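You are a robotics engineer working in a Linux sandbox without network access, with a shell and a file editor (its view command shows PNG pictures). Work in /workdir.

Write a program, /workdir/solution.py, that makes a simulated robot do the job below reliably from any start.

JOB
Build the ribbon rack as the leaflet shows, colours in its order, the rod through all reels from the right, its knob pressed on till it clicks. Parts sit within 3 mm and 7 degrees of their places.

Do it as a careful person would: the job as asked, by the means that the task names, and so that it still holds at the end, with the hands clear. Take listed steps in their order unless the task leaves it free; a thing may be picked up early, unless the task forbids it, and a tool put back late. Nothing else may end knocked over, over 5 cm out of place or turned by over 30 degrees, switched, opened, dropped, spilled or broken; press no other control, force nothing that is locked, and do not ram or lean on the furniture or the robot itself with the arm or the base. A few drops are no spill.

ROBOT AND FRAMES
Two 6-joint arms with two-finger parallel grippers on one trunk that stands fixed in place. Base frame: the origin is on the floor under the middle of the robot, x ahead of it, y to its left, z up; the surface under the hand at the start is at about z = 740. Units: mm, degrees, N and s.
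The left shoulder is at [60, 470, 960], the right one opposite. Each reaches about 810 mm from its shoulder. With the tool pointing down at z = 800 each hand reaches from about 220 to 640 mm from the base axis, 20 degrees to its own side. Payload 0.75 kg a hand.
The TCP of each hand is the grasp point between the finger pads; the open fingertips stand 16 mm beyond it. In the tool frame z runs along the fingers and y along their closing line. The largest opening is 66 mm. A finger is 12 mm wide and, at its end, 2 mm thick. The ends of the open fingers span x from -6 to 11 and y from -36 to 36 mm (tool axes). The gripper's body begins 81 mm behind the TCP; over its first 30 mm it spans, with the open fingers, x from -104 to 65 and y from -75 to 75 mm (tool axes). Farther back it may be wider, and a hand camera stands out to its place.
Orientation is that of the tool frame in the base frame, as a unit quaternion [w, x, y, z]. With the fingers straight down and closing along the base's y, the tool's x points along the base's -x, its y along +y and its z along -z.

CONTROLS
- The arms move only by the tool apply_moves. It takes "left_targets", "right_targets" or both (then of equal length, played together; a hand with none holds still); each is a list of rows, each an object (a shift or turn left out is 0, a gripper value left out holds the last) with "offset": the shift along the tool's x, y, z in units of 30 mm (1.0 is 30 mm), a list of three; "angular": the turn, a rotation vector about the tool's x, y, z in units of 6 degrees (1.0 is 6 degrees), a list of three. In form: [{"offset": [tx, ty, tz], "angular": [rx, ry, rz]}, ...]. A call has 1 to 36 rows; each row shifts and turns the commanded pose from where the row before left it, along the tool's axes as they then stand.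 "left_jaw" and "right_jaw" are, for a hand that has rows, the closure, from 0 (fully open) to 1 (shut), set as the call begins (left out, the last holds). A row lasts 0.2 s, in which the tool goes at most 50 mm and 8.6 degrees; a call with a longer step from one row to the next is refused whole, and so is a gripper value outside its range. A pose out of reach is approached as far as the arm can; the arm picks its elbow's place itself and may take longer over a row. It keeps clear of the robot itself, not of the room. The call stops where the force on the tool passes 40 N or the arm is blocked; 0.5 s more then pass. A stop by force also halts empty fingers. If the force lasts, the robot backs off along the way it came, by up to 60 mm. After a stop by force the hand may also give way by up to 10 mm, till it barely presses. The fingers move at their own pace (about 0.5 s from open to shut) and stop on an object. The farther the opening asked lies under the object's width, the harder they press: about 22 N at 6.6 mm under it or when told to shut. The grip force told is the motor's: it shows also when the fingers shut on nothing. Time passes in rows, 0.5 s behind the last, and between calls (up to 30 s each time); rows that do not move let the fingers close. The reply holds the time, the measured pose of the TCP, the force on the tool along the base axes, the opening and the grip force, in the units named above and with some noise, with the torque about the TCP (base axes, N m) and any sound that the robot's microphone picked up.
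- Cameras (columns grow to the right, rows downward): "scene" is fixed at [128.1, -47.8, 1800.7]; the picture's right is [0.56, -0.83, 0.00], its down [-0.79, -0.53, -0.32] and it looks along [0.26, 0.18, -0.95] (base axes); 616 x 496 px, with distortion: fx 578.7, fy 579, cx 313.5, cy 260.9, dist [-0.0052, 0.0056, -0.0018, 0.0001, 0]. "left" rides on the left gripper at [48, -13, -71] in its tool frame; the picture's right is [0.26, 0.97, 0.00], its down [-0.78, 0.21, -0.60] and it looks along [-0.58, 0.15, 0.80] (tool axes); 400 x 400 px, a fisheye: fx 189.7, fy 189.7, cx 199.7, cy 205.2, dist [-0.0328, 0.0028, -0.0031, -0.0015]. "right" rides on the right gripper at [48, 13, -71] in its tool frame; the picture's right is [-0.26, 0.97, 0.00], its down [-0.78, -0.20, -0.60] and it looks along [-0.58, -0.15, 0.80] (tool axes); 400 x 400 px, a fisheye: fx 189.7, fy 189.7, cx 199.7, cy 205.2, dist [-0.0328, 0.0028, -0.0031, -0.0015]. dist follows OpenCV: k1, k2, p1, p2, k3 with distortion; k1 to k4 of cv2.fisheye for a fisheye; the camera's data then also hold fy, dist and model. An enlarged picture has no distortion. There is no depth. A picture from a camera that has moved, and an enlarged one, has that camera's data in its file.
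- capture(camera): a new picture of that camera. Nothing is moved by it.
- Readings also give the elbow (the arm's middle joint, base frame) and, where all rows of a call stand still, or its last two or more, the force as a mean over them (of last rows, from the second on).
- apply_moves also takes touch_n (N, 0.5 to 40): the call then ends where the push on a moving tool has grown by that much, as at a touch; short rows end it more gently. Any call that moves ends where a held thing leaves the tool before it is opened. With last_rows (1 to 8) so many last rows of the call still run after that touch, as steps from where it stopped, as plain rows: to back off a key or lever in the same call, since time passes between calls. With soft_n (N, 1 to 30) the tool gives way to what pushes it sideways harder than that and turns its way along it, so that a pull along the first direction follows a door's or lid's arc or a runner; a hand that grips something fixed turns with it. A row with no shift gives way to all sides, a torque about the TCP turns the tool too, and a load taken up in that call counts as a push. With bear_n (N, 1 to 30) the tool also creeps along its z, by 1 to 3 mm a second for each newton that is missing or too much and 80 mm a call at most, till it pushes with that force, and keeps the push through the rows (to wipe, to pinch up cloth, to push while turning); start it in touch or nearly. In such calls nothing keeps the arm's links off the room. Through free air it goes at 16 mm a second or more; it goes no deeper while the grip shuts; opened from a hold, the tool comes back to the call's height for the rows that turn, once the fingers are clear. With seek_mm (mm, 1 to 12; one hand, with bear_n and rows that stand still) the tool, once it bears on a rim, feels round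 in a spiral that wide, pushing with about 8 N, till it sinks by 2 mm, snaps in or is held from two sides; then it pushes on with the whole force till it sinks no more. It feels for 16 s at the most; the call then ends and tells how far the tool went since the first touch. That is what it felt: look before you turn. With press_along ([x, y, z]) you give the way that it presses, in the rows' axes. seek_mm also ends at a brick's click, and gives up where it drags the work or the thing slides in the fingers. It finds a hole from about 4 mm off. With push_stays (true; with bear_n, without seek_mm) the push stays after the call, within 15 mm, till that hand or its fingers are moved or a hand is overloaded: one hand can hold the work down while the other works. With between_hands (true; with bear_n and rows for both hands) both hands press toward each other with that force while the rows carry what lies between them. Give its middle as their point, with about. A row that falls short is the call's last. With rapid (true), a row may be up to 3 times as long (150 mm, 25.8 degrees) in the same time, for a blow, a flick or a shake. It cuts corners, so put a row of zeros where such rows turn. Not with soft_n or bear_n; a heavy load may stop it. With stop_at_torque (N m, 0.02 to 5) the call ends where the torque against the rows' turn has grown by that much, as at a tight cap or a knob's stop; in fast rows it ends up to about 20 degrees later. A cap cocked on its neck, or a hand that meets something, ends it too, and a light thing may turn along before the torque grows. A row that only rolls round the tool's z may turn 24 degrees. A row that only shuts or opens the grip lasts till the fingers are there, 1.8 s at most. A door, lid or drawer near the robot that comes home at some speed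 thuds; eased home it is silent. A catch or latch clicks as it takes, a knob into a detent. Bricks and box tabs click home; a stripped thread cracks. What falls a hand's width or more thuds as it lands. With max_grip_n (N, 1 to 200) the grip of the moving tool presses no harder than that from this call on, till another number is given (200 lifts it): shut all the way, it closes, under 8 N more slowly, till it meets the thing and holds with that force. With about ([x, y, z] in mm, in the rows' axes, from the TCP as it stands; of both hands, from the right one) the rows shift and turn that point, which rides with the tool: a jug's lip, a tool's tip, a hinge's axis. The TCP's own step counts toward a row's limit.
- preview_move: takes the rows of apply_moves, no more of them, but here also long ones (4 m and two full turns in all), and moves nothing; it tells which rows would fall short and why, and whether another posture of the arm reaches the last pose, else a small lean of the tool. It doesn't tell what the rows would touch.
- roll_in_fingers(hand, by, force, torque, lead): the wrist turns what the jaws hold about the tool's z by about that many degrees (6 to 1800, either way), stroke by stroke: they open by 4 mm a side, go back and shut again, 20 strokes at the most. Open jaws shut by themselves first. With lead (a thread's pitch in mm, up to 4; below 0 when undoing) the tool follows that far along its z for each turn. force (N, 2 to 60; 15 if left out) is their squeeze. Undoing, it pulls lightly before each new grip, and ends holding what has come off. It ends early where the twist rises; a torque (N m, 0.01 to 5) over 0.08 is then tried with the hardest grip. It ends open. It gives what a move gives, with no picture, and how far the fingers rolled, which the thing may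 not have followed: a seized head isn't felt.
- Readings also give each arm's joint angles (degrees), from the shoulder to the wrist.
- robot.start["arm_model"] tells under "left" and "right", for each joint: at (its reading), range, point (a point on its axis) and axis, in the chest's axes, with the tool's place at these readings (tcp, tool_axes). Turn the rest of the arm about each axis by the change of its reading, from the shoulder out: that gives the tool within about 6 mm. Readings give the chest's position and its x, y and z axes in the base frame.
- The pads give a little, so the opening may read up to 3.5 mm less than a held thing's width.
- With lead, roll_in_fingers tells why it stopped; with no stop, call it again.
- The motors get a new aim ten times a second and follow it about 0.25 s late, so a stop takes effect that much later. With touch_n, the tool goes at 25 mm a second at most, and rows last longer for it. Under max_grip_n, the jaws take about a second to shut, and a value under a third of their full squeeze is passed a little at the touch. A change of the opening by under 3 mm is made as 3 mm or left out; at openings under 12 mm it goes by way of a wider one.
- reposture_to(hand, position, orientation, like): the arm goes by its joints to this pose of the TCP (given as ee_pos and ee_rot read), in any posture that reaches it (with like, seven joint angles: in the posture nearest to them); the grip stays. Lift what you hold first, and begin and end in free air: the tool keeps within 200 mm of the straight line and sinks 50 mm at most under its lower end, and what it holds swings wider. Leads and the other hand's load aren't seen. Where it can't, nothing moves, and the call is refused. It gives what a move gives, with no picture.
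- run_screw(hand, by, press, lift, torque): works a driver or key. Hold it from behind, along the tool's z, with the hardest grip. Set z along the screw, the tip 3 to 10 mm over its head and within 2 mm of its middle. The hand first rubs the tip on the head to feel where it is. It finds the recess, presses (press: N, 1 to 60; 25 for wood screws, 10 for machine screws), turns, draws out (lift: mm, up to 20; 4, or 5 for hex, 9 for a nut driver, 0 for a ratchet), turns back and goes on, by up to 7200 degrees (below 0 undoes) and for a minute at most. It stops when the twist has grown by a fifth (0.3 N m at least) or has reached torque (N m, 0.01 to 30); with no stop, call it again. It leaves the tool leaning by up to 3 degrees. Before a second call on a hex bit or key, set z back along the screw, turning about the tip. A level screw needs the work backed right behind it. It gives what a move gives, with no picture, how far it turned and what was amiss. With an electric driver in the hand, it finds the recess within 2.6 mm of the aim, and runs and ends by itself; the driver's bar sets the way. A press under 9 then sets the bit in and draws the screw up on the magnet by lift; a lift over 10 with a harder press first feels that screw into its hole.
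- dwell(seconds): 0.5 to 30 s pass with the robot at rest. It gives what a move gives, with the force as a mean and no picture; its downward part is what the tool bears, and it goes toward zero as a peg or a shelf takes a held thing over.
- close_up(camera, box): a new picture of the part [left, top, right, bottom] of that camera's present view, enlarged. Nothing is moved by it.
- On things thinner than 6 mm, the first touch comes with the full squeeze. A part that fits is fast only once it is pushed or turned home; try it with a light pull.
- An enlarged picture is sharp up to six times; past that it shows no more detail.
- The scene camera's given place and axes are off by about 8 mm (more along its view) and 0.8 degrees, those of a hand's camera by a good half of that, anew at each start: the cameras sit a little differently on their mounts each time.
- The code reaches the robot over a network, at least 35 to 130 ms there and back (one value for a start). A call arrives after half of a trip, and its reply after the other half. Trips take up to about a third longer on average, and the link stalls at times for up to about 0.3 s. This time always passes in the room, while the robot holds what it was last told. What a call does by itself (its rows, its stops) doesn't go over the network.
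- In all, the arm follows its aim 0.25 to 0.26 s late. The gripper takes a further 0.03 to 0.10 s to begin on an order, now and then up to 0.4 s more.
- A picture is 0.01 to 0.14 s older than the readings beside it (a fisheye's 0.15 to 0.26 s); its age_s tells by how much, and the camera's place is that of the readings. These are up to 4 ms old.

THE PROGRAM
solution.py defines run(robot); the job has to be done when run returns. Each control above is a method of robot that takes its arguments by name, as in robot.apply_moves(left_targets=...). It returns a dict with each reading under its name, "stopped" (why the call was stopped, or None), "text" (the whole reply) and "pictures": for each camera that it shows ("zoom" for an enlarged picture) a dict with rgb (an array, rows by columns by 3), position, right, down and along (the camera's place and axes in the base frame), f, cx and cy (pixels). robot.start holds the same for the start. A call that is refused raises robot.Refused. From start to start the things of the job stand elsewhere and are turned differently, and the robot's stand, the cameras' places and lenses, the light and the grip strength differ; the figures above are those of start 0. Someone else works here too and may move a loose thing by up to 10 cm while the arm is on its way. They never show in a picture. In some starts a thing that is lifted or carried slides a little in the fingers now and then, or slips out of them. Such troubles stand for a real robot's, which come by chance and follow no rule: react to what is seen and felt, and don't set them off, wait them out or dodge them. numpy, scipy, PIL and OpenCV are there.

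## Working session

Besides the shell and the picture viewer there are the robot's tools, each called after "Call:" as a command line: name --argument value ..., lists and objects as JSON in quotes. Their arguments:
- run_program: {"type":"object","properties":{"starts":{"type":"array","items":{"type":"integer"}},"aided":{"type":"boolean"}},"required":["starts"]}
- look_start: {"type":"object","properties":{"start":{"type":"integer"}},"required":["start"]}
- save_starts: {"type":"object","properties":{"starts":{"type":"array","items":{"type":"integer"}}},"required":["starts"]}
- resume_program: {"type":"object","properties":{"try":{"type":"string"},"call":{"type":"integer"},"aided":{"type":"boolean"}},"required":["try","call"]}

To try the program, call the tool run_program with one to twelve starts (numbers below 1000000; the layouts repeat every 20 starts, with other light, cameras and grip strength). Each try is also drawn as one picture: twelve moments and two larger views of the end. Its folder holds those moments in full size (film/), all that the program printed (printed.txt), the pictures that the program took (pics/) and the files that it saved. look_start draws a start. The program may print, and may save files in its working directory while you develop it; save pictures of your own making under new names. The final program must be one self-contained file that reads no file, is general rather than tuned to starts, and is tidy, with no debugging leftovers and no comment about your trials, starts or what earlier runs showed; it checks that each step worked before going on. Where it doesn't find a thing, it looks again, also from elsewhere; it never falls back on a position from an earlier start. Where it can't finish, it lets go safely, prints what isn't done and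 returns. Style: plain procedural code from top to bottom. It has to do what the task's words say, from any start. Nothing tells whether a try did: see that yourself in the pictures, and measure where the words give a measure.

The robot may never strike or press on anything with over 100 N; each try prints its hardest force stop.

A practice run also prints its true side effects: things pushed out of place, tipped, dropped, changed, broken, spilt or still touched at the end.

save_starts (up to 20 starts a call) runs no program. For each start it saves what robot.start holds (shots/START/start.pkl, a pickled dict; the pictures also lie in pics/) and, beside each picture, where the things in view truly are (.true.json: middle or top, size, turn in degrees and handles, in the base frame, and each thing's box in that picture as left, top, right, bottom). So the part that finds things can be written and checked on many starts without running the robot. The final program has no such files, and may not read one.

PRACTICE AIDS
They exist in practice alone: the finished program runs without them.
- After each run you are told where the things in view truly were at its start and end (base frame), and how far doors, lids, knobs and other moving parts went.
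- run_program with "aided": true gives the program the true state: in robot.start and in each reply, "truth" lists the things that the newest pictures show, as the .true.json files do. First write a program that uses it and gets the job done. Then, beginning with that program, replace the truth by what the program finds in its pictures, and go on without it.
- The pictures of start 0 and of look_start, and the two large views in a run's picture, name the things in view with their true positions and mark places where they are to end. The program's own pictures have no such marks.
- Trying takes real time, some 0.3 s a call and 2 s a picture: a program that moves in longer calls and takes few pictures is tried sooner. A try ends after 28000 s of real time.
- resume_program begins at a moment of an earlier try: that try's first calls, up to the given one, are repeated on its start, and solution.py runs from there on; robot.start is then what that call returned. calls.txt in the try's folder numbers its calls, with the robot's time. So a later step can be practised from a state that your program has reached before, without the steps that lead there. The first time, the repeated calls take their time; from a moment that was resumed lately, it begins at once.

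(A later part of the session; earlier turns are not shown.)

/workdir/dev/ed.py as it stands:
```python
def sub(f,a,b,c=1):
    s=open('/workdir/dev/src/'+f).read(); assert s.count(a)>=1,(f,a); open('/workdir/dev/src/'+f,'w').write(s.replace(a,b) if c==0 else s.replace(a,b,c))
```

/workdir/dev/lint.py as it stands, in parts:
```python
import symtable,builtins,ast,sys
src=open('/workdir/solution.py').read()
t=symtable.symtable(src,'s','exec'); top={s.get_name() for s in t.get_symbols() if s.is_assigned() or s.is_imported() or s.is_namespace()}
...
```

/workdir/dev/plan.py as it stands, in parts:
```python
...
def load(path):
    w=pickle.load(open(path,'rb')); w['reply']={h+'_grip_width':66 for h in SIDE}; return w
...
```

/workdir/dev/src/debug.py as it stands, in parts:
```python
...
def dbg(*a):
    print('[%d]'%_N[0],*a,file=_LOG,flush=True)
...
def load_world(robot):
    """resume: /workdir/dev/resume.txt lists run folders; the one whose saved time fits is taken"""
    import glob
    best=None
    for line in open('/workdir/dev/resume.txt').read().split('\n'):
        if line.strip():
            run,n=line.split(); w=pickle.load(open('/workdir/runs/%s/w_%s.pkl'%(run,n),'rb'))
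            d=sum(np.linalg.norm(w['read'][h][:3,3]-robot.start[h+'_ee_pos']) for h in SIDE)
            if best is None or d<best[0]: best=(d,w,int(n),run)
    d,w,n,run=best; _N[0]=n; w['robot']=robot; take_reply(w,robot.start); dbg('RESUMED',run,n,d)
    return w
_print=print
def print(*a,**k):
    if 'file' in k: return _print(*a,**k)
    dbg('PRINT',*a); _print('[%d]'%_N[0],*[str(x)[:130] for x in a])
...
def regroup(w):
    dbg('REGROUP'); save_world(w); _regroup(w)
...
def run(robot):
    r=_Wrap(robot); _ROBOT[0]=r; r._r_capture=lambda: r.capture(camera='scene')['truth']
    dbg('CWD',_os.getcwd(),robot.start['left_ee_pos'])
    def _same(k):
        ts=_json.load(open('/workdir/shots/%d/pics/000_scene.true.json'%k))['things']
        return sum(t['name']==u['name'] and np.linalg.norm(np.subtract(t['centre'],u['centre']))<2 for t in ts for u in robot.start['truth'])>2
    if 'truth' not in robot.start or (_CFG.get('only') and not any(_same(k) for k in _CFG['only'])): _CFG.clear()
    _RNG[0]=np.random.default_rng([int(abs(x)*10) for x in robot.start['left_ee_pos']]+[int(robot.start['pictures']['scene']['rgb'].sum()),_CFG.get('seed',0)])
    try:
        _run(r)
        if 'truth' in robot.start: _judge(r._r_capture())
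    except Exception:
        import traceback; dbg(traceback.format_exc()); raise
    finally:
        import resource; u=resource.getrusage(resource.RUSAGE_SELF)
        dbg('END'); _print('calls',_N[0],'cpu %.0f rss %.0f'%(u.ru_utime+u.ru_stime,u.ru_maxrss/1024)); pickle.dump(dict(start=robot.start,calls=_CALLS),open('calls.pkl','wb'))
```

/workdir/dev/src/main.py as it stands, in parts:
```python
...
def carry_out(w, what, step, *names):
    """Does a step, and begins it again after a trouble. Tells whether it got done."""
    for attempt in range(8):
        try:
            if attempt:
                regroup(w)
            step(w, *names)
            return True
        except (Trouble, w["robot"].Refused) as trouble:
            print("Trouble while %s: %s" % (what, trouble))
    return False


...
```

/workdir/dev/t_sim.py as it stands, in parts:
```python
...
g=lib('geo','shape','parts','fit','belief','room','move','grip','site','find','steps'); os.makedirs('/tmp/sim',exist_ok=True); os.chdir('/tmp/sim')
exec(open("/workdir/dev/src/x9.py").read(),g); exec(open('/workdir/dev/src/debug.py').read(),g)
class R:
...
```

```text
truly, at the start (base frame, mm): ribbon rack base middle [449.0, -22.0, 752.0], turned 100.0 degrees; rack end middle [542.0, 344.0, 784.0], turned -81.0 degrees; rack divider middle [549.0, 305.0, 783.0], turned -81.0 degrees; rack divider middle [555.0, 265.0, 783.0], turned -81.0 degrees; rack divider middle [561.0, 226.0, 783.0], turned -81.0 degrees; rack divider middle [568.0, 187.0, 783.0], turned -81.0 degrees; rack end middle [574.0, 147.0, 784.0], turned -81.0 degrees; red satin reel middle [382.0, 274.0, 778.0], turned 75.0 degrees; yellow satin reel middle [423.0, 431.0, 778.0], turned 75.0 degrees; green satin reel middle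 [368.0, 222.0, 778.0], turned 76.0 degrees; blue satin reel middle [409.0, 378.0, 778.0], turned 75.0 degrees; purple satin reel middle [396.0, 326.0, 778.0], turned 75.0 degrees; reel rod middle [444.0, -322.0, 760.0], turned -1.0 degrees; guide bar middle [384.0, -335.0, 762.0], turned -90.0 degrees; rod knob middle [303.0, 102.0, 750.0], turned 42.0 degrees; reel cradle middle [396.0, 326.0, 747.0], turned -105.0 degrees
truly, at the end (base frame, mm): ribbon rack base middle [449.0, -22.0, 752.0], turned 100.0 degrees; rack end middle [542.0, 344.0, 784.0], turned -81.0 degrees; rack divider middle [549.0, 305.0, 783.0], turned -81.0 degrees; rack divider middle [555.0, 265.0, 783.0], turned -81.0 degrees; rack divider middle [561.0, 226.0, 783.0], turned -81.0 degrees; rack divider middle [568.0, 187.0, 783.0], turned -81.0 degrees; rack end middle [574.0, 147.0, 784.0], turned -81.0 degrees; red satin reel middle [382.0, 274.0, 778.0], turned 75.0 degrees; yellow satin reel middle [423.0, 431.0, 778.0], turned 75.0 degrees; green satin reel middle [368.0, 222.0, 778.0], turned 76.0 degrees; blue satin reel middle [409.0, 378.0, 778.0], turned 75.0 degrees; purple satin reel middle [396.0, 326.0, 778.0], turned 75.0 degrees; reel rod middle [444.0, -322.0, 760.0], turned -1.0 degrees; guide bar middle [384.0, -335.0, 762.0], turned -90.0 degrees; rod knob middle [303.0, 102.0, 750.0], turned 42.0 degrees; reel cradle middle [396.0, 326.0, 747.0], turned -105.0 degrees
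le>
  File "solution.py", line 2399, in run
    _run(r)
    ~~~~^^^
  File "solution.py", line 2209, in run
    while steps and carry_out(w, *steps[0]):
                    ~~~~~~~~~^^^^^^^^^^^^^^
  File "solution.py", line 2200, in carry_out
    step(w, *names)
    ~~~~^^^^^^^^^^^
  File "solution.py", line 2330, in g
    dbg('STEP',d); w['todo']=d; save_world(w); return f(w,*a)
                                                      ~^^^^^^
  File "solution.py", line 1523, in survey
    camera, view = find(w, "leaflet")
                   ~~~~^^^^^^^^^^^^^^
  File "solution.py", line 2377, in find
    try: return _find2(w,name)
                ~~~~~~^^^^^^^^
  File "solution.py", line 2280, in find
    dbg('FIND',name); r=_find(w,name,*a,**k); T=where(w,name); dbg('FOUND',name,r[0],T[:3,3].round(1),'yaw %.1f'%yaw_of(T),'up',T[2,:3]); return r
                        ~~~~~^^^^^^^^^^^^^^^
  File "solution.py", line 1489, in find
    for camera in cameras(w, near, [1 if name == "leaflet" else 0.2, 0, -1]):
                  ~~~~~~~^^^^^^^^^^^^^^^^^^^^^^^^^^^^^^^^^^^^^^^^^^^^^^^^^^^
  File "solution.py", line 1456, in cameras
    stand_clear(w)
    ~~~~~~~~~~~^^^
  File "solution.py", line 1135, in stand_clear
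    park(w, hand)
    ~~~~^^^^^^^^^
  File "solution.py", line 1130, in park
    travel(w, hand, goal, None if held(w, hand) else 66)
    ~~~~~~^^^^^^^^^^^^^^^^^^^^^^^^^^^^^^^^^^^^^^^^^^^^^^
  File "solution.py", line 2355, in travel
    try: return _travel2(w,hand,goal,*a,**k)
                ~~~~~~~~^^^^^^^^^^^^^^^^^^^^
  File "solution.py", line 2289, in travel
    t=_time.time(); _travel(w,hand,goal,*a,**k); o=miss(w,hand,goal,PINCH)
                    ~~~~~~~^^^^^^^^^^^^^^^^^^^^
  File "solution.py", line 1020, in travel
    follow(w, hand, best[1], width)
    ~~~~~~^^^^^^^^^^^^^^^^^^^^^^^^^
  File "solution.py", line 2365, in follow
    return _follow(w,hand,poses,width)
  File "solution.py", line 964, in follow
    command(w, {hand: led(w, hand, [reading_for(w, hand, T) for T in poses])}, **jaw_option(hand, width))
                      ~~~^^^^^^^^^^^^^^^^^^^^^^^^^^^^^^^^^^^^^^^^^^^^^^^^^^^
  File "solution.py", line 924, in led
    strain = np.clip((commanded(w, hand) - last - sag) / friction, -1, 1)
                      ~~~~~~~~~^^^^^^^^^
  File "solution.py", line 917, in commanded
    return joints_for(hand, w["aim"][hand])[0]
                            ~~~~~~~~^^^^^^
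KeyError: 'left'

start 29: the program crashed; ended at 0 s after 0 calls; force stops 0; side effects: none; picture: runs/025_start29/film.png
truly, at the start (base frame, mm): ribbon rack base middle [420.0, -39.0, 752.0], turned 121.0 degrees; rack end middle [585.0, 368.0, 784.0], turned -97.0 degrees; rack divider middle [580.0, 328.0, 783.0], turned -97.0 degrees; rack divider middle [575.0, 289.0, 783.0], turned -97.0 degrees; rack divider middle [570.0, 249.0, 783.0], turned -97.0 degrees; rack divider middle [565.0, 209.0, 783.0], turned -97.0 degrees; rack end middle [560.0, 170.0, 784.0], turned -97.0 degrees; red satin reel middle [330.0, 240.0, 778.0], turned 83.0 degrees; yellow satin reel middle [350.0, 401.0, 778.0], turned 83.0 degrees; green satin reel middle [323.0, 186.0, 778.0], turned 83.0 degrees; blue satin reel middle [343.0, 347.0, 778.0], turned 83.0 degrees; purple satin reel middle [336.0, 294.0, 778.0], turned 83.0 degrees; reel rod middle [444.0, -340.0, 760.0], turned -28.0 degrees; guide bar middle [384.0, -325.0, 762.0], turned -117.0 degrees; rod knob middle [459.0, 107.0, 750.0], turned 82.0 degrees; rod rest middle [411.0, -338.0, 751.0], turned -117.0 degrees
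truly, at the end (base frame, mm): ribbon rack base middle [420.0, -39.0, 752.0], turned 121.0 degrees; rack end middle [585.0, 368.0, 784.0], turned -97.0 degrees; rack divider middle [580.0, 328.0, 783.0], turned -97.0 degrees; rack divider middle [575.0, 289.0, 783.0], turned -97.0 degrees; rack divider middle [570.0, 249.0, 783.0], turned -97.0 degrees; rack divider middle [565.0, 209.0, 783.0], turned -97.0 degrees; rack end middle [560.0, 170.0, 784.0], turned -97.0 degrees; red satin reel middle [330.0, 240.0, 778.0], turned 83.0 degrees; yellow satin reel middle [350.0, 401.0, 778.0], turned 83.0 degrees; green satin reel middle [323.0, 186.0, 778.0], turned 83.0 degrees; blue satin reel middle [343.0, 347.0, 778.0], turned 83.0 degrees; purple satin reel middle [336.0, 294.0, 778.0], turned 83.0 degrees; reel rod middle [444.0, -340.0, 760.0], turned -28.0 degrees; guide bar middle [384.0, -325.0, 762.0], turned -117.0 degrees; rod knob middle [459.0, 107.0, 750.0], turned 82.0 degrees; rod rest middle [411.0, -338.0, 751.0], turned -117.0 degrees
le>
  File "solution.py", line 2399, in run
    _run(r)
    ~~~~^^^
  File "solution.py", line 2209, in run
    while steps and carry_out(w, *steps[0]):
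                    ~~~~~~~~~^^^^^^^^^^^^^^
  File "solution.py", line 2200, in carry_out
    step(w, *names)
    ~~~~^^^^^^^^^^^
  File "solution.py", line 2330, in g
    dbg('STEP',d); w['todo']=d; save_world(w); return f(w,*a)
                                                      ~^^^^^^
  File "solution.py", line 1523, in survey
    camera, view = find(w, "leaflet")
                   ~~~~^^^^^^^^^^^^^^
  File "solution.py", line 2377, in find
    try: return _find2(w,name)
                ~~~~~~^^^^^^^^
  File "solution.py", line 2280, in find
    dbg('FIND',name); r=_find(w,name,*a,**k); T=where(w,name); dbg('FOUND',name,r[0],T[:3,3].round(1),'yaw %.1f'%yaw_of(T),'up',T[2,:3]); return r
                        ~~~~~^^^^^^^^^^^^^^^
  File "solution.py", line 1489, in find
    for camera in cameras(w, near, [1 if name == "leaflet" else 0.2, 0, -1]):
                  ~~~~~~~^^^^^^^^^^^^^^^^^^^^^^^^^^^^^^^^^^^^^^^^^^^^^^^^^^^
  File "solution.py", line 1456, in cameras
    stand_clear(w)
    ~~~~~~~~~~~^^^
  File "solution.py", line 1135, in stand_clear
    park(w, hand)
    ~~~~^^^^^^^^^
  File "solution.py", line 1130, in park
    travel(w, hand, goal, None if held(w, hand) else 66)
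    ~~~~~~^^^^^^^^^^^^^^^^^^^^^^^^^^^^^^^^^^^^^^^^^^^^^^
  File "solution.py", line 2355, in travel
    try: return _travel2(w,hand,goal,*a,**k)
                ~~~~~~~~^^^^^^^^^^^^^^^^^^^^
  File "solution.py", line 2289, in travel
    t=_time.time(); _travel(w,hand,goal,*a,**k); o=miss(w,hand,goal,PINCH)
                    ~~~~~~~^^^^^^^^^^^^^^^^^^^^
  File "solution.py", line 1020, in travel
    follow(w, hand, best[1], width)
    ~~~~~~^^^^^^^^^^^^^^^^^^^^^^^^^
  File "solution.py", line 2365, in follow
    return _follow(w,hand,poses,width)
  File "solution.py", line 964, in follow
    command(w, {hand: led(w, hand, [reading_for(w, hand, T) for T in poses])}, **jaw_option(hand, width))
                      ~~~^^^^^^^^^^^^^^^^^^^^^^^^^^^^^^^^^^^^^^^^^^^^^^^^^^^
  File "solution.py", line 924, in led
    strain = np.clip((commanded(w, hand) - last - sag) / friction, -1, 1)
                      ~~~~~~~~~^^^^^^^^^
  File "solution.py", line 917, in commanded
    return joints_for(hand, w["aim"][hand])[0]
                            ~~~~~~~~^^^^^^
KeyError: 'left'
```

```bash
cd /workdir/dev; python3 - <<'EOF'
import sys; sys.path.insert(0,'/workdir/dev')
from ed import sub
sub('main.py','''        try:
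            if attempt:
                regroup(w)
''','''        try:
            if attempt or not w["aim"]:
                regroup(w)
''')
sub('debug.py',"import traceback; dbg(traceback.format_exc()); raise","import traceback; dbg(traceback.format_exc()); _print('CRASH',traceback.format_exc()[-300:])")
EOF
./b.sh debug; cat > smoke.py <<'EOF'
import pickle,runpy,os
os.makedirs('/tmp/sm',exist_ok=True); os.chdir('/tmp/sm')
class R:
    class Refused(Exception): pass
    start=pickle.load(open('/workdir/shots/0/start.pkl','rb'))
    def reposture_to(s,**k): return s.start
    def apply_moves(s,**k): return s.start
    def close_up(s,**k): print('smoke ok'); os._exit(0)
runpy.run_path('/workdir/solution.py')['run'](R())
EOF
python3 smoke.py
```

```text
(no output)
```

```bash
cd /workdir/dev; sed -i "s/print('smoke ok')/print('smoke ok',flush=True)/" smoke.py; python3 smoke.py; cat /tmp/sm/log.txt | cut -c1-150
```

```text
smoke ok
[0] CWD /tmp/sm [385.0, 329.4, 993.1]
[0] REGROUP
[2] STEP finding the parts
[2] FIND leaflet
[3]   travel left at [385.  329.4 993.1] miss [-169.68  199.43   66.86] [-0.22 -0.74 20.11] room 76 w 66.0 0.0s
[4]   travel right at [351.9 -16.4 951.9] miss [-136.62 -512.34  108.07] [  0.71  -0.59 -20.23] room 76 w 66.0 0.0s
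```

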